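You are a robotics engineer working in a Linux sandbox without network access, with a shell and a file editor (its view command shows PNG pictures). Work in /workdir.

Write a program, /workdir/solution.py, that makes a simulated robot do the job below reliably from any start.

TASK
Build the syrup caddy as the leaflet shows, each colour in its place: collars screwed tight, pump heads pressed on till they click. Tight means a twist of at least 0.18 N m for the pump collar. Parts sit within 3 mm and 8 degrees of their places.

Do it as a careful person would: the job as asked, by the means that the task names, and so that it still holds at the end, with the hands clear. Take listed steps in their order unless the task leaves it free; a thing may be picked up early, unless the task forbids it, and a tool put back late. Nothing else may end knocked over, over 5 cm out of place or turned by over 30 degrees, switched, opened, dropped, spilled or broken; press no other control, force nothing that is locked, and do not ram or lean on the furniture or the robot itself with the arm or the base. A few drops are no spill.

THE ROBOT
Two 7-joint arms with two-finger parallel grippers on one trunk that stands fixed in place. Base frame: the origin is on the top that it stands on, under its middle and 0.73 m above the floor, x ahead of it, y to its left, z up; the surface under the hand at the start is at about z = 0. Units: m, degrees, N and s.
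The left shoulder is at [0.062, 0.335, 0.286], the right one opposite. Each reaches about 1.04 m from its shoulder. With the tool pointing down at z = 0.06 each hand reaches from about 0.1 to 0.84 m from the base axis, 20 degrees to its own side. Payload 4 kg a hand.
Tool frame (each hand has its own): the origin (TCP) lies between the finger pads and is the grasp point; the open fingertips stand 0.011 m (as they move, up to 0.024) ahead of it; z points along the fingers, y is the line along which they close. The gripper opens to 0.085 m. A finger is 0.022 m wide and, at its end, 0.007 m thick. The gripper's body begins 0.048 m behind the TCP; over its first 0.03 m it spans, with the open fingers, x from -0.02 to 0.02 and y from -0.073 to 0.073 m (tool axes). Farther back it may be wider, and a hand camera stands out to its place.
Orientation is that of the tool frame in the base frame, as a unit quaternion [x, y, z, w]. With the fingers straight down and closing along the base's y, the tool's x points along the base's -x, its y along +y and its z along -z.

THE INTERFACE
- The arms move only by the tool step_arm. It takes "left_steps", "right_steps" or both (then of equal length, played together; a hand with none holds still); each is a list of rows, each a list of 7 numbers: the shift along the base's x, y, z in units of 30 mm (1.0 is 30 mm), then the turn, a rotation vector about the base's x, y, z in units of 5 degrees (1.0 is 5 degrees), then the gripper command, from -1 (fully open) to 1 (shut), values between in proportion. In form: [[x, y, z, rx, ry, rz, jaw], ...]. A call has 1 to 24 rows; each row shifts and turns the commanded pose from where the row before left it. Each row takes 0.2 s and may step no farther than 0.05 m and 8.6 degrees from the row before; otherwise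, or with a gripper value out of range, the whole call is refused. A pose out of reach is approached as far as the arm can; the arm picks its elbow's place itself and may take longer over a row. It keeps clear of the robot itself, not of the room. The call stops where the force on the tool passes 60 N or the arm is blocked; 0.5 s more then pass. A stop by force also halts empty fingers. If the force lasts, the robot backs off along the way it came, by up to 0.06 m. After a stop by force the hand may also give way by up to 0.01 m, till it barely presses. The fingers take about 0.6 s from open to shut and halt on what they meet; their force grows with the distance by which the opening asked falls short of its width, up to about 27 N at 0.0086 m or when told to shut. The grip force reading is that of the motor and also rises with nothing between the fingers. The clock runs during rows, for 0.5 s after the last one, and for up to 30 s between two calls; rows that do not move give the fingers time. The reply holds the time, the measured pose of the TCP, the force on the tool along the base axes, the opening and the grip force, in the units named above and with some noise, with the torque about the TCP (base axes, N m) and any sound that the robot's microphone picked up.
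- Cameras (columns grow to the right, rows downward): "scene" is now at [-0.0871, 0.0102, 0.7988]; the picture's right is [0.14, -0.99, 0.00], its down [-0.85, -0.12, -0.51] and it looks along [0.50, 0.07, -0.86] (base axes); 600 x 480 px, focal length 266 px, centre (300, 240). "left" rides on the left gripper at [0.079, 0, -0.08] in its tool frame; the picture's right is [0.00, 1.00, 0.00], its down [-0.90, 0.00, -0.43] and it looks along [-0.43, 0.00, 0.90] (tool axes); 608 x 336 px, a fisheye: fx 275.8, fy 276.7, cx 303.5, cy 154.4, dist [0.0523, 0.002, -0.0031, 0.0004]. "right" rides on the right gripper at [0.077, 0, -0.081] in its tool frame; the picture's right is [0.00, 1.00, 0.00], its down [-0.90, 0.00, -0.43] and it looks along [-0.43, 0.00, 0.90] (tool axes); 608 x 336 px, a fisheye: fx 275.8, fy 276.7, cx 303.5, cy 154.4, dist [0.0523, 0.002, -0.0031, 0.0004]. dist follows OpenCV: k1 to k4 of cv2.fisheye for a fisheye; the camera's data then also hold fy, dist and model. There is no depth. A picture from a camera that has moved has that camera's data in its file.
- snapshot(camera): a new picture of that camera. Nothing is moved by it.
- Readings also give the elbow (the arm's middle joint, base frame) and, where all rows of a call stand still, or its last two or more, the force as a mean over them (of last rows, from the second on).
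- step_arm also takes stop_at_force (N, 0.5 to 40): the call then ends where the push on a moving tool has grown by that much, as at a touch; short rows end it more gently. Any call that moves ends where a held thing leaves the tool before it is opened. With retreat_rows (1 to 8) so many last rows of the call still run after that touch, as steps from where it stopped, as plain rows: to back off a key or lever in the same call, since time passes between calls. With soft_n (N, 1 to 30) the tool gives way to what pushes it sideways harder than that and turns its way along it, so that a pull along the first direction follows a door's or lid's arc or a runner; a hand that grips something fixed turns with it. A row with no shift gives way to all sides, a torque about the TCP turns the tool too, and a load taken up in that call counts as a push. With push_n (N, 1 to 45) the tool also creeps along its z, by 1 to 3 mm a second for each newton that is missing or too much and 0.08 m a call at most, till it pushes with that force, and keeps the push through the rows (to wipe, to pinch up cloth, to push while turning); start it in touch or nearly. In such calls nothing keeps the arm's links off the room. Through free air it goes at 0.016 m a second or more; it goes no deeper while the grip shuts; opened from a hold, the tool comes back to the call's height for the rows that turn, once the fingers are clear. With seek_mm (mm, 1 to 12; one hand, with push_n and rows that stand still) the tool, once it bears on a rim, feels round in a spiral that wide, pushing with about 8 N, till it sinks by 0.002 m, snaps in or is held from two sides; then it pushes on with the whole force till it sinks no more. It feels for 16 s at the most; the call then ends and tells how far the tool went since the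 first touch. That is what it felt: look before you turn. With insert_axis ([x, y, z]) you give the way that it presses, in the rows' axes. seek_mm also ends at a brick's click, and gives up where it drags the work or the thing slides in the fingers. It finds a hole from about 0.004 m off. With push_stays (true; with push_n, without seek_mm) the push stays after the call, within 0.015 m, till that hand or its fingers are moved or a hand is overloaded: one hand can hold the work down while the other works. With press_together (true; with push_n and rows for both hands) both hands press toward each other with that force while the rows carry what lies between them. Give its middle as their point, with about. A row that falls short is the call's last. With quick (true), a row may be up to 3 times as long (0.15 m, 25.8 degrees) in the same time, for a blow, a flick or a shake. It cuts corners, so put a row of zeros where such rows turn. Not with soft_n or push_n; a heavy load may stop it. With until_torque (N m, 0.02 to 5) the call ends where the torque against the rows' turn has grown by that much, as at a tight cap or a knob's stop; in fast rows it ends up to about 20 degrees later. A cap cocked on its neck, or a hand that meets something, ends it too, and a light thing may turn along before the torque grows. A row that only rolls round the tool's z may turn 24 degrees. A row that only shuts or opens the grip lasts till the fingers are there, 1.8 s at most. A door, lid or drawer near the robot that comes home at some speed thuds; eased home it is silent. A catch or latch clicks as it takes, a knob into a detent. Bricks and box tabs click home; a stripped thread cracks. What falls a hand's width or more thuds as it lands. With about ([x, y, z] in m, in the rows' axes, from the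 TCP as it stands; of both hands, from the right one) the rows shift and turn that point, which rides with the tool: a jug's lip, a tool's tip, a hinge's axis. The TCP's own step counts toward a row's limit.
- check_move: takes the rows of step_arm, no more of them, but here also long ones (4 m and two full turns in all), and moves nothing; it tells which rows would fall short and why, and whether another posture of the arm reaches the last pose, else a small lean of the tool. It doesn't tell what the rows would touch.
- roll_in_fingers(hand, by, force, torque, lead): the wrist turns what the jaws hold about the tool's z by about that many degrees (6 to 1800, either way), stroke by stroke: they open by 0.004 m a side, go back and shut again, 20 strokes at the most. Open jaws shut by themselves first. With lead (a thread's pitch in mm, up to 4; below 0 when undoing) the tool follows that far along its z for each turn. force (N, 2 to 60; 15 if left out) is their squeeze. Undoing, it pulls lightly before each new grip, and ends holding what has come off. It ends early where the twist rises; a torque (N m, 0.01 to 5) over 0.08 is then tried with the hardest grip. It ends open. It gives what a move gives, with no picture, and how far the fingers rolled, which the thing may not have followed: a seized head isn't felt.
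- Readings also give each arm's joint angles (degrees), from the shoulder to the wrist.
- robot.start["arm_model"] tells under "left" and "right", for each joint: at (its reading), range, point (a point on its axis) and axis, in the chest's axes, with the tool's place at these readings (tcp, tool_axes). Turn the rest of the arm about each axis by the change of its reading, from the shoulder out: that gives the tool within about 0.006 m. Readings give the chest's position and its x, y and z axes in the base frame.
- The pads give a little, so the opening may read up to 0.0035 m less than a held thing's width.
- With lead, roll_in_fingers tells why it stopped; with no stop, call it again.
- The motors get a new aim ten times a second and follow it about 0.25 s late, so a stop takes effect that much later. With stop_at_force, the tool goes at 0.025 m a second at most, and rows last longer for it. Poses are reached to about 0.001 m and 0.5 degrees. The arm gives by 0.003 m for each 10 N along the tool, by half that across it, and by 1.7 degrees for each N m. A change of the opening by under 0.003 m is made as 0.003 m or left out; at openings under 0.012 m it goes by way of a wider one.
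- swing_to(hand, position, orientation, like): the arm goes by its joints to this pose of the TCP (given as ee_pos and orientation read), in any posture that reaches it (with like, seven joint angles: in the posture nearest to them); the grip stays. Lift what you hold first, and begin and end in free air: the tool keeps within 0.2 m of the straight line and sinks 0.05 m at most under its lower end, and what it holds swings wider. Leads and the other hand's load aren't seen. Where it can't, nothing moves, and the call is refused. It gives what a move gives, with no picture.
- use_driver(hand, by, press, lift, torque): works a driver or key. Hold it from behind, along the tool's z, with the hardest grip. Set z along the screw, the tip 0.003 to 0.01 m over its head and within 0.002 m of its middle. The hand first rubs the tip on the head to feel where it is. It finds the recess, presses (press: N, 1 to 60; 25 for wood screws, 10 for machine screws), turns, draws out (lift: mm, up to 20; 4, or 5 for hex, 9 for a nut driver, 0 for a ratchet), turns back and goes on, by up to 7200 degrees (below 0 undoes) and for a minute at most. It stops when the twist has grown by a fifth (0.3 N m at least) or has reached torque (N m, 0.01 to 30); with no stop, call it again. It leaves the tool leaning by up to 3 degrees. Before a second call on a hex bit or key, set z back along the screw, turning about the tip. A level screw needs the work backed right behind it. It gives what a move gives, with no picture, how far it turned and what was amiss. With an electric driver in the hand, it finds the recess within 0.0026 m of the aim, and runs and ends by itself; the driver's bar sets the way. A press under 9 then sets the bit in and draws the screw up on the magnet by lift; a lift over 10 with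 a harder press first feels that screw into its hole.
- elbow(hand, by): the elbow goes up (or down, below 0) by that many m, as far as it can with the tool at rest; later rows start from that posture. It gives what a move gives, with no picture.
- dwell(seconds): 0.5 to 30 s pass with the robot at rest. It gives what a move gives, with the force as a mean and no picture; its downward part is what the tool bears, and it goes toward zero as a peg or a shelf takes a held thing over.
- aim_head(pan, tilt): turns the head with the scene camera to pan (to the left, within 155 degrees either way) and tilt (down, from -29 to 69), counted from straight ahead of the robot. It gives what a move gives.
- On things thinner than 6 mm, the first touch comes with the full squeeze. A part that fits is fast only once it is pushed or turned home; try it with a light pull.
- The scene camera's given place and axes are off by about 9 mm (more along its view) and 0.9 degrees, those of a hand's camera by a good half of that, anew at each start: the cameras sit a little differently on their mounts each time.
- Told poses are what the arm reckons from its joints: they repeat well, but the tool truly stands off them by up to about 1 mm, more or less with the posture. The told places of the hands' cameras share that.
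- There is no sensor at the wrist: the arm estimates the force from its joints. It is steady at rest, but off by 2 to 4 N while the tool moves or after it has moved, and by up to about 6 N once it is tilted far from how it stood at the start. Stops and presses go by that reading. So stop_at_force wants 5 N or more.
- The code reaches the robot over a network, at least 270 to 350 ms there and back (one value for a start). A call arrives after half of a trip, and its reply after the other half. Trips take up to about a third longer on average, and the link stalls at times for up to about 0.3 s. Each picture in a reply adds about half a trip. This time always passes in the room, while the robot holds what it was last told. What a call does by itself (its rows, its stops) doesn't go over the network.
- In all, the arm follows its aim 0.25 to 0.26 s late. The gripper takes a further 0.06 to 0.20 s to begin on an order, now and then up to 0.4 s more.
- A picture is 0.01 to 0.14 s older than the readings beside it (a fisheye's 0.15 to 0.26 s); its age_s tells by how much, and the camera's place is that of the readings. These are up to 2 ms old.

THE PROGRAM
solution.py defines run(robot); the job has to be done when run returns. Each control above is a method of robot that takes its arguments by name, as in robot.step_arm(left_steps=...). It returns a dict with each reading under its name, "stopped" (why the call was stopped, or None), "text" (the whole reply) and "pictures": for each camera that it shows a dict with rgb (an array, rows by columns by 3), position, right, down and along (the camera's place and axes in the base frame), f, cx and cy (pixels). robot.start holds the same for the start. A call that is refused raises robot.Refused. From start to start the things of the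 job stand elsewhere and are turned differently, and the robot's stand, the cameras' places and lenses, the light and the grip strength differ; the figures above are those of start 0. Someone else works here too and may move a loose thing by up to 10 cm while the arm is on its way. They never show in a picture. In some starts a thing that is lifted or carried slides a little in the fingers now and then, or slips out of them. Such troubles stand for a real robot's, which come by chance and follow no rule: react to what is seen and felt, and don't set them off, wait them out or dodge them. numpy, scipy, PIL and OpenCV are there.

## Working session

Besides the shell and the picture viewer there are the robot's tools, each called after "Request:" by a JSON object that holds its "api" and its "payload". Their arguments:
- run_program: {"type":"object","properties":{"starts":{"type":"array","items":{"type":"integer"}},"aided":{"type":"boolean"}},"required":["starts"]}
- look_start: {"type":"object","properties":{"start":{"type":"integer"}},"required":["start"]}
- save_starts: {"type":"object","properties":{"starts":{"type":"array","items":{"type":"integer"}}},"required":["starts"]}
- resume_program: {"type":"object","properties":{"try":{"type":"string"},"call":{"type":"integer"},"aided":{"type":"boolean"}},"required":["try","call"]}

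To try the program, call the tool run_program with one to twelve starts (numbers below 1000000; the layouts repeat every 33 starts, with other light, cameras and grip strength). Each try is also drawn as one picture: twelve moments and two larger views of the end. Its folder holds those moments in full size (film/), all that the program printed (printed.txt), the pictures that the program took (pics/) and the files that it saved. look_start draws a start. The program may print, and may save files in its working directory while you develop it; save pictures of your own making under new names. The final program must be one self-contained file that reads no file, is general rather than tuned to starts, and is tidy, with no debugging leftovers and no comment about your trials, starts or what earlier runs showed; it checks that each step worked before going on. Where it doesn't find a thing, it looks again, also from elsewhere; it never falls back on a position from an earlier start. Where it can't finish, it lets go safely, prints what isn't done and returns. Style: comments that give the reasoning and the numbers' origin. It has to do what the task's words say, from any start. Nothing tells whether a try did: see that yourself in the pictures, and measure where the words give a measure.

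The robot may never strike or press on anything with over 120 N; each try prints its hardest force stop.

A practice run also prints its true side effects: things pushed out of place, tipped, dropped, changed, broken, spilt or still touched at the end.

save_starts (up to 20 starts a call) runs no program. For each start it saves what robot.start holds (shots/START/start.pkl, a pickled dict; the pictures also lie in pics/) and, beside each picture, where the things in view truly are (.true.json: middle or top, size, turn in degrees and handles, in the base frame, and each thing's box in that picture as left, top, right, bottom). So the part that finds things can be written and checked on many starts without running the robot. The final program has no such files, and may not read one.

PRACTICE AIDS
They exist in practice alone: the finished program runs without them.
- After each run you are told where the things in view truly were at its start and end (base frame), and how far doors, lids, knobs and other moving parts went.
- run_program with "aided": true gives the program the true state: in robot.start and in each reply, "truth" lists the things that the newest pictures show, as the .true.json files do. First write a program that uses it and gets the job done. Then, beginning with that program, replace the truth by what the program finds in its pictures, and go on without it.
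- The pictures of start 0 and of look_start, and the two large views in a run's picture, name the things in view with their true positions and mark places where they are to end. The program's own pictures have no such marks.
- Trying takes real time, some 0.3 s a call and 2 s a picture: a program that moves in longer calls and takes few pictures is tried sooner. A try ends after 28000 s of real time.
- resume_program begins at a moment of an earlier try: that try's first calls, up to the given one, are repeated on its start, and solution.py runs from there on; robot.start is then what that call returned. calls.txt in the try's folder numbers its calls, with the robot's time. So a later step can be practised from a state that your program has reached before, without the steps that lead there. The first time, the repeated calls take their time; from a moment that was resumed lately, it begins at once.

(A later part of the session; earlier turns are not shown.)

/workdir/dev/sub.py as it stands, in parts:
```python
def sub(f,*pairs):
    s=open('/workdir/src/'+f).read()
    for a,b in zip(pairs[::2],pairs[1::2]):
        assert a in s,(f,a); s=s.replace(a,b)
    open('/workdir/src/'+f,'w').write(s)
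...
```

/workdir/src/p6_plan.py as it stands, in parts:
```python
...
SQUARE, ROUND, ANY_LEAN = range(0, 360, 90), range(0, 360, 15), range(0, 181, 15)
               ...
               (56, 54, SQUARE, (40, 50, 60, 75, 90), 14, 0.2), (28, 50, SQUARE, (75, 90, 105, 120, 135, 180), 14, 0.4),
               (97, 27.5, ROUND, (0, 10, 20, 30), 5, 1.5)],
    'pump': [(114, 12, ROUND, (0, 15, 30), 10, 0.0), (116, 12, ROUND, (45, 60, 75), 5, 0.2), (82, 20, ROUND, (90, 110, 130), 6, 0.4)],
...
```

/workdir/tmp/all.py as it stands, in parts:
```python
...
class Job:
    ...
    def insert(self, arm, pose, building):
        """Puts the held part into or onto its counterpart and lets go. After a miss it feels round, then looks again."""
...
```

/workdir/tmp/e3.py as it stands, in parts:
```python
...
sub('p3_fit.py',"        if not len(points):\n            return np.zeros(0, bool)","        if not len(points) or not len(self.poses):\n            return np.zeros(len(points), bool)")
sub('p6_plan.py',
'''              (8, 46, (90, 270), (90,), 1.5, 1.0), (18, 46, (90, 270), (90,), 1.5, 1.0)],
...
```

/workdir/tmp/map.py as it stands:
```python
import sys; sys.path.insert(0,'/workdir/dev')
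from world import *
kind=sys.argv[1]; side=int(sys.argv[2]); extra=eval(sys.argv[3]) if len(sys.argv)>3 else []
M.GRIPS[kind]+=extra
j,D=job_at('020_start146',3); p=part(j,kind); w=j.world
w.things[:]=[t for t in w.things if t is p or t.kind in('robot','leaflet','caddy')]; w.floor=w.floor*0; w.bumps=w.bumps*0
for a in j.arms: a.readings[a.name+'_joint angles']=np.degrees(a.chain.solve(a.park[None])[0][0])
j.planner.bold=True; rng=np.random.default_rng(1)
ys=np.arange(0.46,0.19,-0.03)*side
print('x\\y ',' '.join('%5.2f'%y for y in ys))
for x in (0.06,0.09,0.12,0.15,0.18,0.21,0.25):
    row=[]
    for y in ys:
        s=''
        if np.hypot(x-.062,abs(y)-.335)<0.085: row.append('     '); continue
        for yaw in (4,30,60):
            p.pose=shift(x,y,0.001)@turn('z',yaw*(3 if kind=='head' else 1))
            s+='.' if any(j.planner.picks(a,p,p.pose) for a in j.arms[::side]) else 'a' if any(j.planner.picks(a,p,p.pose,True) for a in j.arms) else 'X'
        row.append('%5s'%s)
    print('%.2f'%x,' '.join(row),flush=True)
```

```bash
cd /workdir && python3 - <<'EOF'
import sys; sys.path.insert(0,'dev')
from sub import *
sub('p6_plan.py', "(97, 27.5, ROUND, (0, 10, 20, 30), 5, 1.5)],", "(97, 27.5, ROUND, (0, 10, 20, 30), 5, 1.5), (101, 27.5, ROUND, (40, 50, 60), 5, 2.5)],")
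EOF
export OMP_NUM_THREADS=1; python3 tmp/map.py head -1 > tmp/o0 2>&1 &
for r in 147 148; do t=$(grep -m1 "PRINT.*didn't close" runs/020_start$r/log.txt | cut -d' ' -f1); W=190 sh dev/L 020_start$r $((t-22)) $((t+25)) 'XXXX' | grep -v "^[0-9]* fit" | cut -c1-190; echo; done; wait; cat tmp/o0
```

```text
0 > survey (left)
7 1 sw r [350.0 -310.5 660.3|t145.0 y-0.0] F [-0.2, -0.5, 0.0] w 0.0851 
10 2 sw l [419.9 60.9 240.4|t157.9 y170.1] F [-0.2, 0.8, -1.0] w 0.0851 
13 4 sw l [400.2 100.2 270.5|t179.8 y180.0] F [-0.7, 1.0, -0.2] w 0.0851 
15 6 sw l [329.3 30.0 229.2|t167.9 y165.1] F [1.5, 0.3, -0.7] w 0.0851 
18 8 sw l [419.7 290.4 300.5|t179.7 y-170.2] F [-0.4, 0.0, -0.8] w 0.0851 
24 10 sw l [449.5 -0.3 260.4|t170.2 y-125.1] F [0.3, 2.1, 0.9] w 0.0851 

0 > survey (left)
4 1 sw r [455.7 -447.6 501.1|t164.7 y-95.2] F [-0.2, -1.0, -0.3] w 0.0851 
8 2 sw r [349.6 -309.8 659.8|t144.9 y-0.4] F [0.3, -0.5, -1.3] w 0.0851 
12 3 sw l [419.4 60.5 239.8|t158.1 y169.7] F [-0.1, -2.5, -1.1] w 0.0851 
15 5 sw l [400.2 100.3 269.6|t179.7 y-179.9] F [1.3, -2.9, -2.9] w 0.0851 
17 7 sw l [329.6 29.3 229.8|t168.2 y165.0] F [0.4, -2.6, -1.2] w 0.0851 
20 9 sw l [420.0 290.4 299.6|t180.0 y-170.1] F [-0.4, -2.0, -0.9] w 0.0851 

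x\y  -0.46 -0.43 -0.40 -0.37 -0.34 -0.31 -0.28 -0.25 -0.22 -0.19
0.06   ...   ...                                 ...   ...   ...
0.09   ...   ...                                 ...   ...   ...
0.12   ...   ...   ...                           ...   ...   ...
0.15   ...   ...   ...   ...   ...   ...   ...   ...   ...   ...
0.18   ...   ...   ...   ...   ...   ...   ...   ...   ...   ...
0.21   ...   ...   ...   ...   ...   ...   ...   ...   ...   ...
0.25   ...   ...   ...   ...   ...   ...   ...   ...   ...   ...
```

```bash
cd /workdir && for r in 147 148; do t=$(grep -m1 "PRINT.*close" runs/020_start$r/log.txt | cut -d' ' -f1); echo $r $t; W=190 sh dev/L 020_start$r $((t-20)) $((t+32)) 'XXXX' | grep -v "^[0-9]* fit" | cut -c1-190; echo; done
```

```text
147
0 > survey (left)
7 1 sw r [350.0 -310.5 660.3|t145.0 y-0.0] F [-0.2, -0.5, 0.0] w 0.0851 
10 2 sw l [419.9 60.9 240.4|t157.9 y170.1] F [-0.2, 0.8, -1.0] w 0.0851 
13 4 sw l [400.2 100.2 270.5|t179.8 y180.0] F [-0.7, 1.0, -0.2] w 0.0851 
15 6 sw l [329.3 30.0 229.2|t167.9 y165.1] F [1.5, 0.3, -0.7] w 0.0851 
18 8 sw l [419.7 290.4 300.5|t179.7 y-170.2] F [-0.4, 0.0, -0.8] w 0.0851 
24 10 sw l [449.5 -0.3 260.4|t170.2 y-125.1] F [0.3, 2.1, 0.9] w 0.0851 
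27 12 sw l [329.7 220.0 290.1|t179.9 y-84.8] F [0.0, -1.0, -0.2] w 0.0851 
31 14 sw l [359.7 299.9 289.5|t179.7 y-9.9] F [-0.6, 0.3, -1.1] w 0.0851 

148
0 > survey (left)
4 1 sw r [455.7 -447.6 501.1|t164.7 y-95.2] F [-0.2, -1.0, -0.3] w 0.0851 
8 2 sw r [349.6 -309.8 659.8|t144.9 y-0.4] F [0.3, -0.5, -1.3] w 0.0851 
12 3 sw l [419.4 60.5 239.8|t158.1 y169.7] F [-0.1, -2.5, -1.1] w 0.0851 
15 5 sw l [400.2 100.3 269.6|t179.7 y-179.9] F [1.3, -2.9, -2.9] w 0.0851 
17 7 sw l [329.6 29.3 229.8|t168.2 y165.0] F [0.4, -2.6, -1.2] w 0.0851 
20 9 sw l [420.0 290.4 299.6|t180.0 y-170.1] F [-0.4, -2.0, -0.9] w 0.0851 
26 11 sw l [449.8 0.3 259.7|t170.1 y-125.3] F [0.1, -3.1, -1.3] w 0.0851 
29 13 sw l [330.2 220.2 290.0|t179.7 y-84.8] F [2.2, -4.2, -0.4] w 0.0851 
```

```bash
cd /workdir && ls -la runs/020_start147 runs/020_start148 runs/020_start150 | head -40; tail -n 3 runs/020_start147/log.txt | cut -c1-200; wc -l runs/020_*/log.txt; df -h /workdir | tail -1
```

```text
runs/020_start147:
total 77404
drwxr-xr-x   4 agent agent     4096 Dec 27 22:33 .
drwxr-xr-x 117 agent agent     4096 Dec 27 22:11 ..
-rw-r--r--   1 agent agent    10292 Jan  1  1970 calls.txt
-rw-r--r--   1 agent agent 77759171 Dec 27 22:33 dump.pkl
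drwxr-xr-x   2 agent agent     4096 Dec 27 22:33 film
-rw-r--r--   1 agent agent  1213774 Jan  1  1970 film.png
-rw-r--r--   1 agent agent   104294 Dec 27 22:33 log.txt
drwxr-xr-x   2 agent agent    12288 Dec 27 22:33 pics
-rw-r--r--   1 agent agent       95 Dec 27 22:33 printed.txt
-rw-r--r--   1 agent agent   130878 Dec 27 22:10 solution.py

runs/020_start148:
total 68436
drwxr-xr-x   4 agent agent     4096 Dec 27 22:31 .
drwxr-xr-x 117 agent agent     4096 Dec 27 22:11 ..
-rw-r--r--   1 agent agent     9425 Jan  1  1970 calls.txt
-rw-r--r--   1 agent agent 68518929 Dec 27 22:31 dump.pkl
drwxr-xr-x   2 agent agent     4096 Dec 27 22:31 film
-rw-r--r--   1 agent agent  1281110 Jan  1  1970 film.png
-rw-r--r--   1 agent agent    97918 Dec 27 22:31 log.txt
drwxr-xr-x   2 agent agent    12288 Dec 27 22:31 pics
-rw-r--r--   1 agent agent       95 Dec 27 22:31 printed.txt
-rw-r--r--   1 agent agent   130878 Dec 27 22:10 solution.py

runs/020_start150:
total 97924
drwxr-xr-x   4 agent agent     4096 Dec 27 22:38 .
drwxr-xr-x 117 agent agent     4096 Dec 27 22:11 ..
-rw-r--r--   1 agent agent    12426 Jan  1  1970 calls.txt
-rw-r--r--   1 agent agent 98715594 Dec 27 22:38 dump.pkl
drwxr-xr-x   2 agent agent     4096 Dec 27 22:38 film
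-rw-r--r--   1 agent agent  1251176 Jan  1  1970 film.png
-rw-r--r--   1 agent agent   121465 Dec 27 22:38 log.txt
drwxr-xr-x   2 agent agent    12288 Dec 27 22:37 pics
-rw-r--r--   1 agent agent      409 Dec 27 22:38 printed.txt
-rw-r--r--   1 agent agent   130878 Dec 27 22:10 solution.py
1494.9   154 PRINT The caddy is built.
1499.3   154    486 swing_to r {} [350.0 -309.9 659.8|t145.0 y0.3] F [-0.7, -1.0, -0.9] w 0.0601 q [11, -15, 1, 60, 6, 100, -7] 
1499.3   154 end
    813 runs/020_start144/log.txt
    875 runs/020_start145/log.txt
    250 runs/020_start146/log.txt
    818 runs/020_start147/log.txt
    764 runs/020_start148/log.txt
    834 runs/020_start149/log.txt
    980 runs/020_start150/log.txt
    776 runs/020_start151/log.txt
    812 runs/020_start152/log.txt
    729 runs/020_start153/log.txt
    777 runs/020_start154/log.txt
    936 runs/020_start169/log.txt
   9364 total
/dev/vda        252G   14G   68G  17% /
```

```bash
cd /workdir && for r in 147 148; do t=$(awk '/PRINT.*close/{print int($1); exit}' runs/020_start$r/log.txt); echo $r $t; W=190 sh dev/L 020_start$r $((t-18)) $((t+30)) 'XXXX' | grep -v "^[0-9]* fit" | cut -c1-170; echo; done
```

```text
147 511
498 183 st r {21, sf: 12} [432.6 90.2 82.0|t179.4 y62.3] F [0.9, 0.4, -0.3] w 0.0504 
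498 = confirm (black collar v54) -> True [432.1 91.4 0.1|t0.0 y2.5] ERR[ 0.1  0.4 -0.4] true t0 y-174.0
501 185 st r {1} [431.6 91.5 81.9|t179.6 y62.3] F [0.2, 0.3, -1.3] w 0.0504 
505 186 st r {13, sf: 9} [431.5 91.6 33.1|t179.9 y62.7] F [-0.4, 0.6, 2.0] w 0.0504 
506 187 st r {1, sf: 9} [431.4 91.5 31.8|t179.9 y62.7] F [-0.6, 0.7, 1.3] w 0.0504 
508 188 st r {1} [432.4 91.0 31.8|t179.9 y62.7] F [-0.7, 1.1, 1.3] w 0.0 
509 189 st r {1} [432.4 91.0 31.8|t179.9 y62.7] F [-0.7, 1.0, 1.6] w 0.0495 
511 190 st r {4} [431.1 91.7 82.3|t179.6 y62.3] F [-0.9, -0.4, 0.3] w 0.0495 
511 ! build_in (black collar) the fingers didn't close on the black collar as they should
511 PRINT Trying again: the fingers didn't close on the black collar as they should.
511 CK 7 call 190
511 > build_in (black collar)
511 > find (black collar)
511 > look_at ([0.4321 0.0914 0.0106])
513 191 st r {4} [431.1 92.1 207.8|t179.7 y62.3] F [-0.4, 1.0, -1.4] w 0.0495 
516 192 sw r [349.4 -310.4 660.3|t144.9 y0.1] F [-0.1, -1.6, 0.0] w 0.0495 
520 193 sw l [452.5 -25.6 211.7|t150.1 y-80.0] F [-1.1, 1.1, -0.3] w 0.0264 
524 195 sw l [478.3 74.5 211.8|t165.1 y-20.1] F [-0.6, 0.8, -0.5] w 0.0264 
529 197 sw l [373.1 194.3 212.4|t150.0 y119.8] F [-0.1, 0.5, -1.4] w 0.0264 
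529 = recognise (black collar True [0.4321 0.0914 0.0106]) -> 0.6279 [436.9 5.3 -0.1|t0.1 y1.6] ERR[-0.1 -0.7 -0.6] true t0 y177.0
529 > look_at ([0.4369 0.0053 0.0104])
533 199 sw l [377.9 107.4 211.6|t150.2 y119.7] F [-0.2, 0.5, -0.6] w 0.0264 
536 201 sw l [417.0 109.8 221.7|t157.1 y53.9] F [-0.9, 0.0, -2.3] w 0.0264 
539 202 sw l [364.8 31.3 211.9|t160.1 y-19.8] F [-1.2, 1.0, -1.3] w 0.0264 

148 618
600 205 sw l [621.2 273.0 207.9|t179.8 y41.1] F [2.6, -2.4, -0.4] w 0.0505 
606 207 st l {22, sf: 12} [620.9 273.8 81.9|t179.7 y41.1] F [3.1, -3.5, 1.0] w 0.0505 
606 = confirm (black collar v56) -> True [621.8 273.9 -0.3|t0.1 y-3.8] ERR[ 0.8 -0.1 -0.8] true t0 y17.0
612 209 st l {13, sf: 9} [622.1 273.5 33.2|t179.7 y41.1] F [-0.3, -1.3, 0.7] w 0.0505 
613 210 st l {1, sf: 9} [621.9 273.5 32.3|t179.7 y41.1] F [0.5, -1.0, 0.7] w 0.0505 
615 211 st l {1} [621.9 273.5 32.3|t179.7 y41.1] F [0.5, -1.3, 0.5] w 0.0 
616 212 st l {1} [621.9 273.5 32.2|t179.7 y41.1] F [0.4, -1.2, 0.7] w 0.0508 
618 213 st l {4} [621.2 274.5 81.4|t179.7 y41.1] F [0.8, -2.6, 0.5] w 0.0508 
618 ! build_in (black collar) the fingers didn't close on the black collar as they should
618 PRINT Trying again: the fingers didn't close on the black collar as they should.
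618 CK 8 call 213
618 > build_in (black collar)
618 > find (black collar)
618 > look_at ([0.6218 0.2739 0.0102])
620 214 st l {4} [620.9 274.7 207.8|t179.7 y41.1] F [0.3, -3.0, -0.3] w 0.0508 
624 215 sw l [512.8 313.9 209.8|t150.1 y159.8] F [0.8, -2.0, -0.1] w 0.0508 
636 217 sw l [563.6 173.1 209.0|t150.1 y-120.2] F [0.9, -4.0, 0.2] w 0.0508 
639 219 sw l [620.8 298.9 208.3|t166.7 y-111.2] F [1.5, -2.4, -1.0] w 0.0508 
641 220 sw l [625.4 280.5 207.5|t180.0 y-120.1] F [-1.5, -1.8, -0.9] w 0.0508 
641 = recognise (black collar True [0.6218 0.2739 0.0102]) -> 0.6302 [597.7 346.9 -1.1|t0.1 y0.9] ERR[ 0.7 -0.2 -1.6] true t0 y16.0
641 = to_pick (black collar) -> (left G(1, 0, 0)) 
644 222 st l {1} [625.5 280.4 207.5|t180.0 y-120.0] F [-1.7, -1.8, -1.0] w 0.0508 
646 223 sw l [597.7 347.1 207.7|t179.9 y-104.1] F [0.6, -3.1, 0.0] w 0.0508 
```

```bash
cd /workdir && t=$(awk '/PRINT.*refused/{print int($1); exit}' runs/020_start150/log.txt); W=190 sh dev/L 020_start150 $((t-22)) $((t+22)) 'XXXX' | grep -v "^[0-9]* fit" | cut -c1-170; grep -n "refused" runs/020_start150/log.txt | cut -c1-200; awk -v t=$t '$1>t-14 && $1<t+8 && /swing_to|step_arm/' runs/020_start150/log.txt | cut -c1-200
```

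```text
1330 414 st l {1} [257.3 -110.2 36.8|t180.0 y-106.3] F [-0.1, -0.2, 0.5] w 0.0217 
1333 415 st l {10} [257.5 -109.6 226.3|t179.9 y-106.3] F [-0.4, 0.2, 0.9] w 0.0217 
1333 search ginger head v122 [257.7 -109.1 211.7|t179.9 y133.7] -> [256.9 -109.5 212.4|t178.7 y128.4] share 0.75
1333 = measure_held (left) -> v122 [257.3 -109.0 211.7|t179.7 y133.4] ERR[ 0.4  1.5 -0.7] true t180 y43.0 inhand [-0.6 0.4 14.6|t0.4 y120.3]
1333 = to_go_on (left) -> (pass G(0, 0, 330)) 
1333 > hand_over (left G(0, 0, 330))
1343 417 sw l [360.3 -6.4 364.0|t108.6 y138.6] F [-0.6, -1.5, -1.2] w 0.0206 
1343 search ginger head v123 [360.3 -20.3 359.7|t108.4 y-4.9] -> [361.4 -21.3 360.2|t109.7 y-7.1] share 0.75
1343 = measure_held (left) -> v123 [361.0 -20.4 359.9|t108.7 y-4.8] ERR[ 2.5 -0.4 -0.9] true t109 y-131.0 inhand [-1.0 1.0 14.5|t0.4 y120.3]
1346 419 st r {1} [350.1 -309.9 660.2|t145.2 y0.1] F [1.1, 1.9, -2.8] w 0.042 
1346 420 sw r [350.1 -309.9 660.2|t145.2 y0.1] F [1.1, 1.9, -2.8] w 0.042 
1349 421 sw r [306.6 -168.0 360.3|t127.2 y-59.4] F [0.5, -1.3, 0.9] w 0.042 
1349 422 sw r [306.6 -168.0 360.3|t127.2 y-59.4] F [0.5, -1.3, 0.9] w 0.042 
1352 423 sw r [306.0 -96.7 316.8|t101.6 y-138.9] F [1.1, -2.2, 0.9] w 0.042 
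1352 424 sw r [306.0 -96.7 316.8|t101.6 y-138.9] F [1.1, -2.2, 0.9] w 0.042 
1352 425 sw r [306.0 -96.7 316.8|t101.6 y-138.9] F [1.1, -2.2, 0.9] w 0.042 
1352 426 sw r [306.0 -96.7 316.8|t101.6 y-138.9] F [1.1, -2.2, 0.9] w 0.042 
1352 ! hand_over (left G(0, 0, 330)) sw was refused: it found no way there; nothing moved
1352 ! build_in (ginger head) sw was refused: it found no way there; nothing moved
1352 PRINT Trying again: sw was refused: it found no way there; nothing moved.
1352 > build_in (ginger head)
1352 = to_go_on (left) -> (pass G(0, 345, 330)) 
1352 > hand_over (left G(0, 345, 330))
1359 427 sw r [349.9 -310.0 660.1|t145.2 y0.0] F [0.2, 1.0, -1.8] w 0.042 
1364 428 sw l [361.4 -5.4 358.5|t90.0 y-8.1] F [0.4, -0.9, -0.6] w 0.0206 
1364 search ginger head v124 [359.6 -19.8 359.9|t89.7 y-7.2] -> [360.1 -21.0 360.6|t91.3 y-10.9] share 0.78
1364 = measure_held (left) -> v124 [360.4 -20.2 359.9|t89.9 y-7.3] ERR[ 2.2 -1.3  1.8] true t90 y172.0 inhand [-0.5 1.7 14.8|t0.6 y119.9]
1366 430 st r {1} [350.2 -309.9 659.7|t145.3 y0.0] F [0.3, 1.0, -2.1] w 0.042 
1371 431 sw r [365.5 -123.6 373.2|t98.9 y-169.1] F [1.7, -2.7, -0.2] w 0.042 
679:1352.4   193 ! hand_over (left G(0, 0, 330)) swing_to was refused: it found no way there; nothing moved
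680:1352.4   193 ! build_in (ginger head) swing_to was refused: it found no way there; nothing moved
681:1352.4   193 PRINT Trying again: swing_to was refused: it found no way there; nothing moved.
1343.8   193    417 swing_to l {} [360.3 -6.4 364.0|t108.6 y138.6] F [-0.6, -1.5, -1.2] w 0.0206 q [9, 14, 1, 123, -81, 73, -66] 
1346.0   193    419 step_arm r {'right_steps': 1} [350.1 -309.9 660.2|t145.2 y0.1] F [1.1, 1.9, -2.8] w 0.042 q [10, -15, 0, 60, 6, 100, -7] 
1346.0   193    420 swing_to r {} [350.1 -309.9 660.2|t145.2 y0.1] F [1.1, 1.9, -2.8] w 0.042 q [10, -15, 0, 60, 6, 100, -7] 
1349.6   193    421 swing_to r {} [306.6 -168.0 360.3|t127.2 y-59.4] F [0.5, -1.3, 0.9] w 0.042 q [-1, 18, 2, 97, -35, 105, -48] 
1349.6   193    422 swing_to r {} [306.6 -168.0 360.3|t127.2 y-59.4] F [0.5, -1.3, 0.9] w 0.042 q [-1, 18, 2, 97, -35, 105, -48] 
1352.4   193    423 swing_to r {} [306.0 -96.7 316.8|t101.6 y-138.9] F [1.1, -2.2, 0.9] w 0.042 q [-2, 33, 2, 113, -54, 100, -77] 
1352.4   193    424 swing_to r {} [306.0 -96.7 316.8|t101.6 y-138.9] F [1.1, -2.2, 0.9] w 0.042 q [-2, 33, 2, 113, -54, 100, -77] 
1352.4   193    425 swing_to r {} [306.0 -96.7 316.8|t101.6 y-138.9] F [1.1, -2.2, 0.9] w 0.042 q [-2, 33, 2, 113, -54, 100, -77] 
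1352.4   193    426 swing_to r {} [306.0 -96.7 316.8|t101.6 y-138.9] F [1.1, -2.2, 0.9] w 0.042 q [-2, 33, 2, 113, -54, 100, -77] 
1352.4   193 ! hand_over (left G(0, 0, 330)) swing_to was refused: it found no way there; nothing moved
1352.4   193 ! build_in (ginger head) swing_to was refused: it found no way there; nothing moved
1352.4   193 PRINT Trying again: swing_to was refused: it found no way there; nothing moved.
1359.2   194    427 swing_to r {} [349.9 -310.0 660.1|t145.2 y0.0] F [0.2, 1.0, -1.8] w 0.042 q [8, -15, -1, 60, 5, 100, -6] 
```

```bash
cd /workdir && cp -r src tmp/src_v5 && cat src/p0_geometry.py src/p1_things.py src/p2_view.py
```

```text
"""Builds the syrup caddy in the leaflet's order: bottles, pumps, collars, heads, name plates.

The hand cameras survey the top and are calibrated on those same pictures. Each part is found by
fitting its outline to several pictures. One planner moves every part: it tries grasps with both arms
against a model of the room, and sets a part down or hands it over where no single grasp will do.
Lengths are in metres and angles in degrees unless a name or a comment says otherwise.
"""
import contextlib
import functools
import itertools
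from dataclasses import dataclass, field

import cv2
import numpy as np
from scipy import ndimage
from scipy.optimize import least_squares
from scipy.spatial.transform import Rotation

MM = 0.001
UP = np.array([0.0, 0.0, 1.0])


class Trouble(Exception):
    """A step didn't work; the caller looks again and tries anew."""


class Barred(Trouble):
    """An arm finds no way to its aim, or ends short of it without touching anything."""


class NoWay(Trouble):
    """No grasp gets a part to its place as things stand."""


# ---------------------------------------------------------------------------------------- geometry

def shift(x=0.0, y=0.0, z=0.0):
    pose = np.eye(4)
    pose[:3, 3] = x, y, z
    return pose


def turn(axis, degrees):
    """The pose that turns about 'x', 'y', 'z' or a unit vector."""
    axis = np.eye(3)['xyz'.index(axis)] if isinstance(axis, str) else np.asarray(axis)
    pose = np.eye(4)
    pose[:3, :3] = Rotation.from_rotvec(axis * np.radians(degrees)).as_matrix()
    return pose


def inverse(pose):
    return np.linalg.inv(pose)


def carry(pose, points):
    """Points given in the pose's frame, in the outer frame. Many poses give many sets of points."""
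    return points @ np.swapaxes(pose[..., :3, :3], -1, -2) + (pose[:3, 3] if pose.ndim == 2 else pose[:, None, :3, 3])


def moved(pose, by):
    """The pose (or poses) shifted along the outer frame's axes."""
    pose = pose.copy()
    pose[..., :3, 3] += by
    return pose


def norm(vectors):
    return np.sqrt(np.einsum('...i,...i', vectors, vectors))


def unit(vectors):
    return vectors / np.maximum(norm(vectors), 1e-12)[..., None]


def cross(a, b):
    """As np.cross, but several times quicker on small arrays."""
    return a[..., [1, 2, 0]] * b[..., [2, 0, 1]] - a[..., [2, 0, 1]] * b[..., [1, 2, 0]]


def angle_between(a, b):
    return np.degrees(np.arccos(np.clip(np.sum(unit(a) * unit(b), -1), -1, 1)))


def tilt_of(pose):
    return angle_between(pose[..., :3, 2], UP)


def yaw_of(pose):
    return np.degrees(np.arctan2(pose[1, 0], pose[0, 0]))


def upright(pose):
    return shift(*pose[:3, 3]) @ turn('z', yaw_of(pose))


def grid(*axes):
    return np.stack(np.meshgrid(*axes, indexing='ij'), -1)


def tool_pose(x, y, z, yaw=0.0, pitch=0.0):
    """Fingers down. At yaw 0 the camera is on the robot's side; pitch swings the fingertips away from it."""
    return shift(x, y, z) @ turn('z', yaw) @ turn('y', 180 - pitch)


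class Prism:
    """An upright prism with rounded corners: a box, a cylinder or anything between. Given in mm.

    `top` is the (width, depth, corner radius) of the upper face where it differs from the lower one.
    """

    def __init__(self, z0, z1, width, depth=None, radius=None, x=0.0, y=0.0, top=None):
        section = (width, width, width / 2) if depth is None else (width, depth, radius or 0.0)
        rings = [self._ring(*face, z) for face, z in ((section, z0), (top or section, z1))]
        self.corners = (np.concatenate(rings) + (x, y, 0)) * MM
        width, depth, radius = np.mean([section, top or section], 0)
        self.middle = np.array([x, y, (z0 + z1) / 2]) * MM
        self.half = np.array([width, depth, z1 - z0]) / 2 * MM
        self.radius = radius * MM

    @staticmethod
    def _ring(width, depth, radius, z):
        steps = 1 if radius == 0 else 4 if radius < 9 else 8
        angles = (np.arange(4 * steps) + 0.5) * np.pi / 2 / steps
        spokes = np.c_[np.cos(angles), np.sin(angles)]
        ring = np.sign(spokes) * (width / 2 - radius, depth / 2 - radius) + radius * spokes
        return np.c_[ring, np.full(len(ring), z)]

    def distance(self, points):
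        """Signed distance of points in the prism's own frame; below zero inside."""
        beyond = np.abs(points - self.middle) - self.half
        a, b, up = beyond[..., 0] + self.radius, beyond[..., 1] + self.radius, beyond[..., 2]
        side = np.hypot(np.maximum(a, 0), np.maximum(b, 0)) + np.minimum(np.maximum(a, b), 0) - self.radius
        return np.hypot(np.maximum(side, 0), np.maximum(up, 0)) + np.minimum(np.maximum(side, up), 0)


def apart(a, b):
    """The distance and the angle between two poses."""
    return norm(a[:3, 3] - b[:3, 3]), np.degrees(Rotation.from_matrix(a[:3, :3].T @ b[:3, :3]).magnitude())


# ------------------------------------------------------------------------------------------ things
# All sizes were measured in the hand cameras' pictures and with the fingers. A part's frame has its
# origin under the middle of its foot and z up, as it stands in the finished caddy.

COLOURS = ('lime', 'mango', 'ginger')
PITCH = 88                      # mm from socket to socket
SOCKET_Y, SLOT_Y = 16, -40      # mm from the caddy's middle; x runs to the right as seen from the slots
BOARD = 9 * MM                  # the boards' thickness

SHAPES = {
    'bottle': [Prism(0, 75.5, 50.5, 50.5, 7.5), Prism(75.5, 89, 50.5, 50.5, 7.5, top=(27, 27, 13.5)), Prism(89, 106, 27.5)],
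    'pump': [Prism(0, 59, 6), Prism(59, 69, 6, top=(20, 20, 10)), Prism(69, 96, 20), Prism(96, 99, 28),
             Prism(99, 128, 12), Prism(128, 138, 8)],
    'collar': [Prism(0, 21, 36)],
    'head': [Prism(0, 13, 21.5), Prism(13, 21, 28), Prism(21, 23, 28, top=(24.5, 24.5, 12.25)), Prism(14.5, 20, 30, 7, x=25)],
    'plate': [Prism(0, 36, 46, 4)],
    'caddy': [Prism(0, 12, 270, 110)]
             + [Prism(12, 45, 56.5, 56.5, 2, x=k * PITCH, y=SOCKET_Y) for k in (-1, 0, 1)]
             + [Prism(12, 22, 52.5, 10.5, 2, x=k * PITCH, y=SLOT_Y) for k in (-1, 0, 1)],
    'stem': [Prism(104, 128, 12), Prism(128, 138, 8)],      # what shows of a pump above its collar
    'tube': [Prism(0, 92, 25)],
    'stand': [Prism(0, 10, 54, 12)],
    'board': [Prism(0, 9, 260, 200)],
}

# Edges that show within a thing's outline, such as mouths and labels: flat prisms, each with the way that it faces.
RIMS = {
    'bottle': [(Prism(106, 106, 27.5), UP), (Prism(106, 106, 22), UP)]
              + [(Prism(42, 69.5, 37 * abs(y), 37 * abs(x), x=25 * x, y=25 * y), (x, y, 0)) for x, y in ((1, 0), (0, 1), (-1, 0), (0, -1))],
    'pump': [(Prism(99, 99, 28), UP)],
    'stem': [(Prism(138, 138, 8), UP)],
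    'collar': [(Prism(21, 21, 36), UP), (Prism(21, 21, 14), UP), (Prism(0, 0, 36), -UP), (Prism(0, 0, 30), -UP)],
    'head': [(Prism(23, 23, 24.5), UP), (Prism(0, 0, 21.5), -UP), (Prism(0, 0, 9), -UP)],
    'plate': [(Prism(36, 36, 46, 4), UP)],
    'caddy': [(Prism(12, 12, 270, 110), UP)]
             + [(Prism(45, 45, 54, 54, x=k * PITCH, y=SOCKET_Y), UP) for k in (-1, 0, 1)]
             + [(Prism(22, 22, 50, 8, x=k * PITCH, y=SLOT_Y), UP) for k in (-1, 0, 1)],
}

SYMMETRY = {'bottle': 4, 'pump': 24, 'collar': 24, 'head': 1, 'plate': 2}   # round parts are tried every 15 degrees
HOLDERS = {'pump': 'tube', 'plate': 'stand'}    # what these parts stand in at the start

# Each part's foot in the finished caddy, in mm over the top. A collar first rests 9 mm higher, on its thread.
SEATS = {'bottle': 13, 'pump': 23, 'collar': 106, 'head': 151, 'plate': 13}


def seat_of(kind, place):
    """A part's pose in the caddy's frame at the left (0), middle or right place. Spouts point over the slots."""
    spot = shift((place - 1) * PITCH * MM, (SLOT_Y if kind == 'plate' else SOCKET_Y) * MM, SEATS[kind] * MM)
    return spot @ turn('z', -90 if kind == 'head' else 0)


def in_holder(part, pose):
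    """Pumps and plates stand only where a tube, stand or slot holds them up."""
    return part.kind in HOLDERS and tilt_of(pose) < 20


@dataclass(eq=False)
class Thing:
    kind: str
    colour: str = ''
    pose: np.ndarray = None
    shape: list = field(default=None, repr=False)
    seat: np.ndarray = None     # its place, as a pose in the caddy's frame
    built: bool = False
    fast: bool = False          # screwed tight or snapped on
    sure: bool = False          # whether its pose can be relied on
    since: int = 0              # the number of the first picture that shows it where it is now
    found: int = -99            # how many pictures had been taken when it was last searched for and found

    def __post_init__(self):
        self.shape = self.shape or SHAPES[self.kind]
        self.corners = np.concatenate([prism.corners for prism in self.shape])
        self.middle = UP * (self.corners[:, 2].min() + self.corners[:, 2].max()) / 2
        self.reach = norm(self.corners - self.middle).max()

    def __str__(self):
        return f'{self.colour} {self.kind}'

    @property
    def centre(self):
        return carry(self.pose, self.middle)

    def placed(self, pose):
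        """A stand-in for this thing at another pose."""
        return Thing(self.kind, self.colour, pose, self.shape)

    def distance(self, points):
        local = carry(inverse(self.pose), points)
        return np.min([prism.distance(local) for prism in self.shape], 0)


PAD_BALLS, FINGER_BALLS = 30, 78    # so many of the hand's balls, counted from the first, are its pads and its fingers


def hand_balls(opening):
    """Balls (x, y, z, radius in the tool frame) that fill the hand.

    Each finger is a parallel linkage of 57.5 mm, so its pad moves ahead by 13 mm as it shuts.
    """
    face = opening / 2 / MM
    joint = -77.5 + np.sqrt(57.5 ** 2 - (face - 5.7) ** 2)
    knuckle = np.array([55.5 + 6.6 * face / 42.5, -64 - 24 * face / 42.5])

    def link(start, end, count, across, radius):
        return [(x, side * y, z, radius) for y, z in np.linspace(start, end, count) for x in across for side in (1, -1)]

    balls = link((face + 3.75, joint + 10), (face + 3.75, joint + 41.5), 5, (-8, 0, 8), 3.9)
    balls += link((face + 9, joint + 15), (face + 24, joint - 5), 3, (-7, 7), 7)
    balls += link((face + 25.5, joint - 14), knuckle, 3, (-8, 8), 7.5)
    balls += link((face + 7.5, joint), (18, -70), 4, (-13, 0, 13), 7)
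    balls += link((10, -80), (46, -85), 3, (0,), 21)
    balls += [(0, 0, z, 40) for z in (-115, -145)]                                 # the gripper's housing
    balls += [(81, 0, -95, 20), (55, 0, -112, 18)]                                 # camera and bracket
    balls += link((11, -100), (11, -112), 2, (-43,), 18)                           # a box opposite the camera
    balls += link((0, -154), (26, -154), 2, (52,), 28)                             # the wrist's camera housing
    return np.array(balls) * MM


# ---------------------------------------------------------------------------------------- pictures

class View:
    """One picture of a hand's fisheye camera."""

    def __init__(self, number, picture, camera, tool, opening):
        self.number, self.camera, self.tool, self.opening = number, camera, tool, opening
        self.rgb = picture['rgb']
        self.focal = np.array([picture['f'], picture['fy']], np.float32)
        self.middle = np.array([picture['cx'], picture['cy']], np.float32)
        self.series = np.r_[picture['dist'][::-1], 1.0].astype(np.float32)
        self.told = shift(*picture['position'])
        self.told[:3, :3] = Rotation.from_matrix(np.c_[picture['right'], picture['down'], picture['along']]).as_matrix()
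        self._clear, self._masks = None, {}

    @property
    def pose(self):
        return self.told @ self.camera.mount

    @property
    def eye(self):
        return self.pose[:3, 3]

    def project(self, points):
        pose = self.pose.astype(np.float32)
        x, y, z = pose[:3, :3].T @ (points.reshape(-1, 3).T.astype(np.float32) - pose[:3, 3:])
        aside = np.sqrt(x * x + y * y) + 1e-12
        angle = np.minimum(np.arctan2(aside, z), 1.6)
        scale = angle * np.polyval(self.series, angle * angle) / aside
        return (self.middle + self.focal * np.stack([x * scale, y * scale], -1)).reshape(*points.shape[:-1], 2)

    def rays(self, pixels):
        """Unit rays in the camera's own axes."""
        flat = (pixels - self.middle) / self.focal
        angle = bent = norm(flat) + 1e-12
        for _ in range(8):
            angle = bent / np.polyval(self.series, angle ** 2)
        return np.c_[flat * (np.sin(angle) / bent)[:, None], np.cos(angle)]

    @property
    def clear(self):
        """The pixels that show the room: inside the lens's circle and not behind the own fingers."""
        if self._clear is None:
            rows, columns = self.rgb.shape[:2]
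            self._clear = np.zeros((rows, columns), np.uint8)
            cv2.circle(self._clear, (columns // 2, rows // 2), 316, 1, -1)
            balls = hand_balls(self.opening)
            balls = balls[balls[:, 2] > -0.09]
            centres = carry(self.tool, balls[:, :3])
            sizes = 1.15 * self.focal[0] * (balls[:, 3] + MM) / norm(centres - self.eye)
            for pixel, size in zip(self.project(centres), sizes):
                cv2.circle(self._clear, tuple(np.rint(pixel).astype(int).tolist()), int(size + 1), 0, -1)
            self._clear[[0, 1, -2, -1]] = self._clear[:, [0, 1, -2, -1]] = 0
        return self._clear

    def cover(self, thing):
        """Takes a held thing's pixels out of those that show the room."""
        for prism in thing.shape:
            rim = cv2.convexHull(np.rint(self.project(carry(thing.pose, prism.corners))).astype(np.int32))
            cv2.fillConvexPoly(self.clear, rim, 0)
            cv2.polylines(self.clear, [rim], True, 0, 3)

    def mask(self, colour):
        """How well each pixel matches a colour, in 255ths. Labels and highlights on the syrup colours are filled in."""
        if colour not in self._masks:
            mask = (255 * likeness(colour, self.rgb / self.camera.white)).astype(np.uint8)
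            if colour in COLOURS:
                rims, _ = cv2.findContours((mask > 127).astype(np.uint8), cv2.RETR_EXTERNAL, cv2.CHAIN_APPROX_SIMPLE)
                cv2.drawContours(mask, rims, -1, 255, -1)
            self._masks[colour] = mask
        return self._masks[colour]

    def read(self, image, pixels):
        """The nearest pixels of an image of this view; those outside it read its border."""
        x, y = np.rint(pixels[..., 0]).astype(int), np.rint(pixels[..., 1]).astype(int)
        return image[y.clip(0, image.shape[0] - 1), x.clip(0, image.shape[1] - 1)]

    def colours(self, pixels):
        """Interpolated colours at rows of pixels, scaled so that white paper is 1."""
        return cv2.remap(self.rgb, pixels.astype(np.float32), None, cv2.INTER_LINEAR) / self.camera.white


@dataclass
class Camera:
    mount: np.ndarray = field(default_factory=shift)    # its true pose in the frame of the told one
    white: np.ndarray = field(default_factory=lambda: np.full(3, 150, np.float32))


def calibrate(views):
    """Sets the camera's mount so that rays to the same spot meet, and returns those spots.

    The told mount is off by up to 10 mm. Views that differ in yaw, pitch and place pin all six figures.
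    """
    sift = cv2.SIFT_create(contrastThreshold=0.012, enable_precise_upscale=True)
    found = []
    for view in views:
        keys, marks = sift.detectAndCompute(cv2.cvtColor(view.rgb, cv2.COLOR_RGB2GRAY), view.clear)
        found.append((view.rays(np.array([key.pt for key in keys])), np.sqrt(marks / marks.sum(1, keepdims=True))))
    pairs = [(i, j, found[i][0][best.queryIdx], found[j][0][best.trainIdx])
             for i, j in itertools.combinations(range(len(views)), 2)
             for best, second in cv2.BFMatcher().knnMatch(found[i][1], found[j][1], k=2)
             if best.distance < 0.8 * second.distance]
    first, other, first_rays, other_rays = map(np.array, zip(*pairs))
    told = np.array([view.told for view in views])

    def mount(figures):
        pose = shift(*figures[:3])
        pose[:3, :3] = Rotation.from_rotvec(figures[3:]).as_matrix()
        return pose

    def meet(figures):
        """By how many pixels each pair of rays misses, where they come closest, and whether that is sound."""
        poses = told @ mount(figures)
        a = np.einsum('nij,nj->ni', poses[first, :3, :3], first_rays)
        b = np.einsum('nij,nj->ni', poses[other, :3, :3], other_rays)
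        base, across = poses[other, :3, 3] - poses[first, :3, 3], cross(a, b)
        sine = norm(across)
        ranges = np.array([np.sum(cross(base, ray) * across, 1) / sine ** 2 for ray in (b, a)])
        miss = np.sum(base * across, 1) / sine / np.hypot(*ranges) * views[0].focal[0]
        sound = (ranges.min(0) > 0.1) & (ranges.max(0) < 0.8) & (sine > 0.1)
        return miss, poses[first, :3, 3] + a * ranges[0][:, None], sound

    figures = np.zeros(6)
    for gate in (12, 4, 1.5):
        miss, spots, sound = meet(figures)
        good = sound & (np.abs(miss) < gate)
        figures = least_squares(lambda f: meet(f)[0][good], figures, loss='cauchy', f_scale=gate / 4, x_scale=MM).x
    if good.sum() < 300:
        raise Trouble('too few spots to calibrate the camera')
    views[0].camera.mount = mount(figures)
    for view in views:
        view._clear = None
    return spots[good]
```

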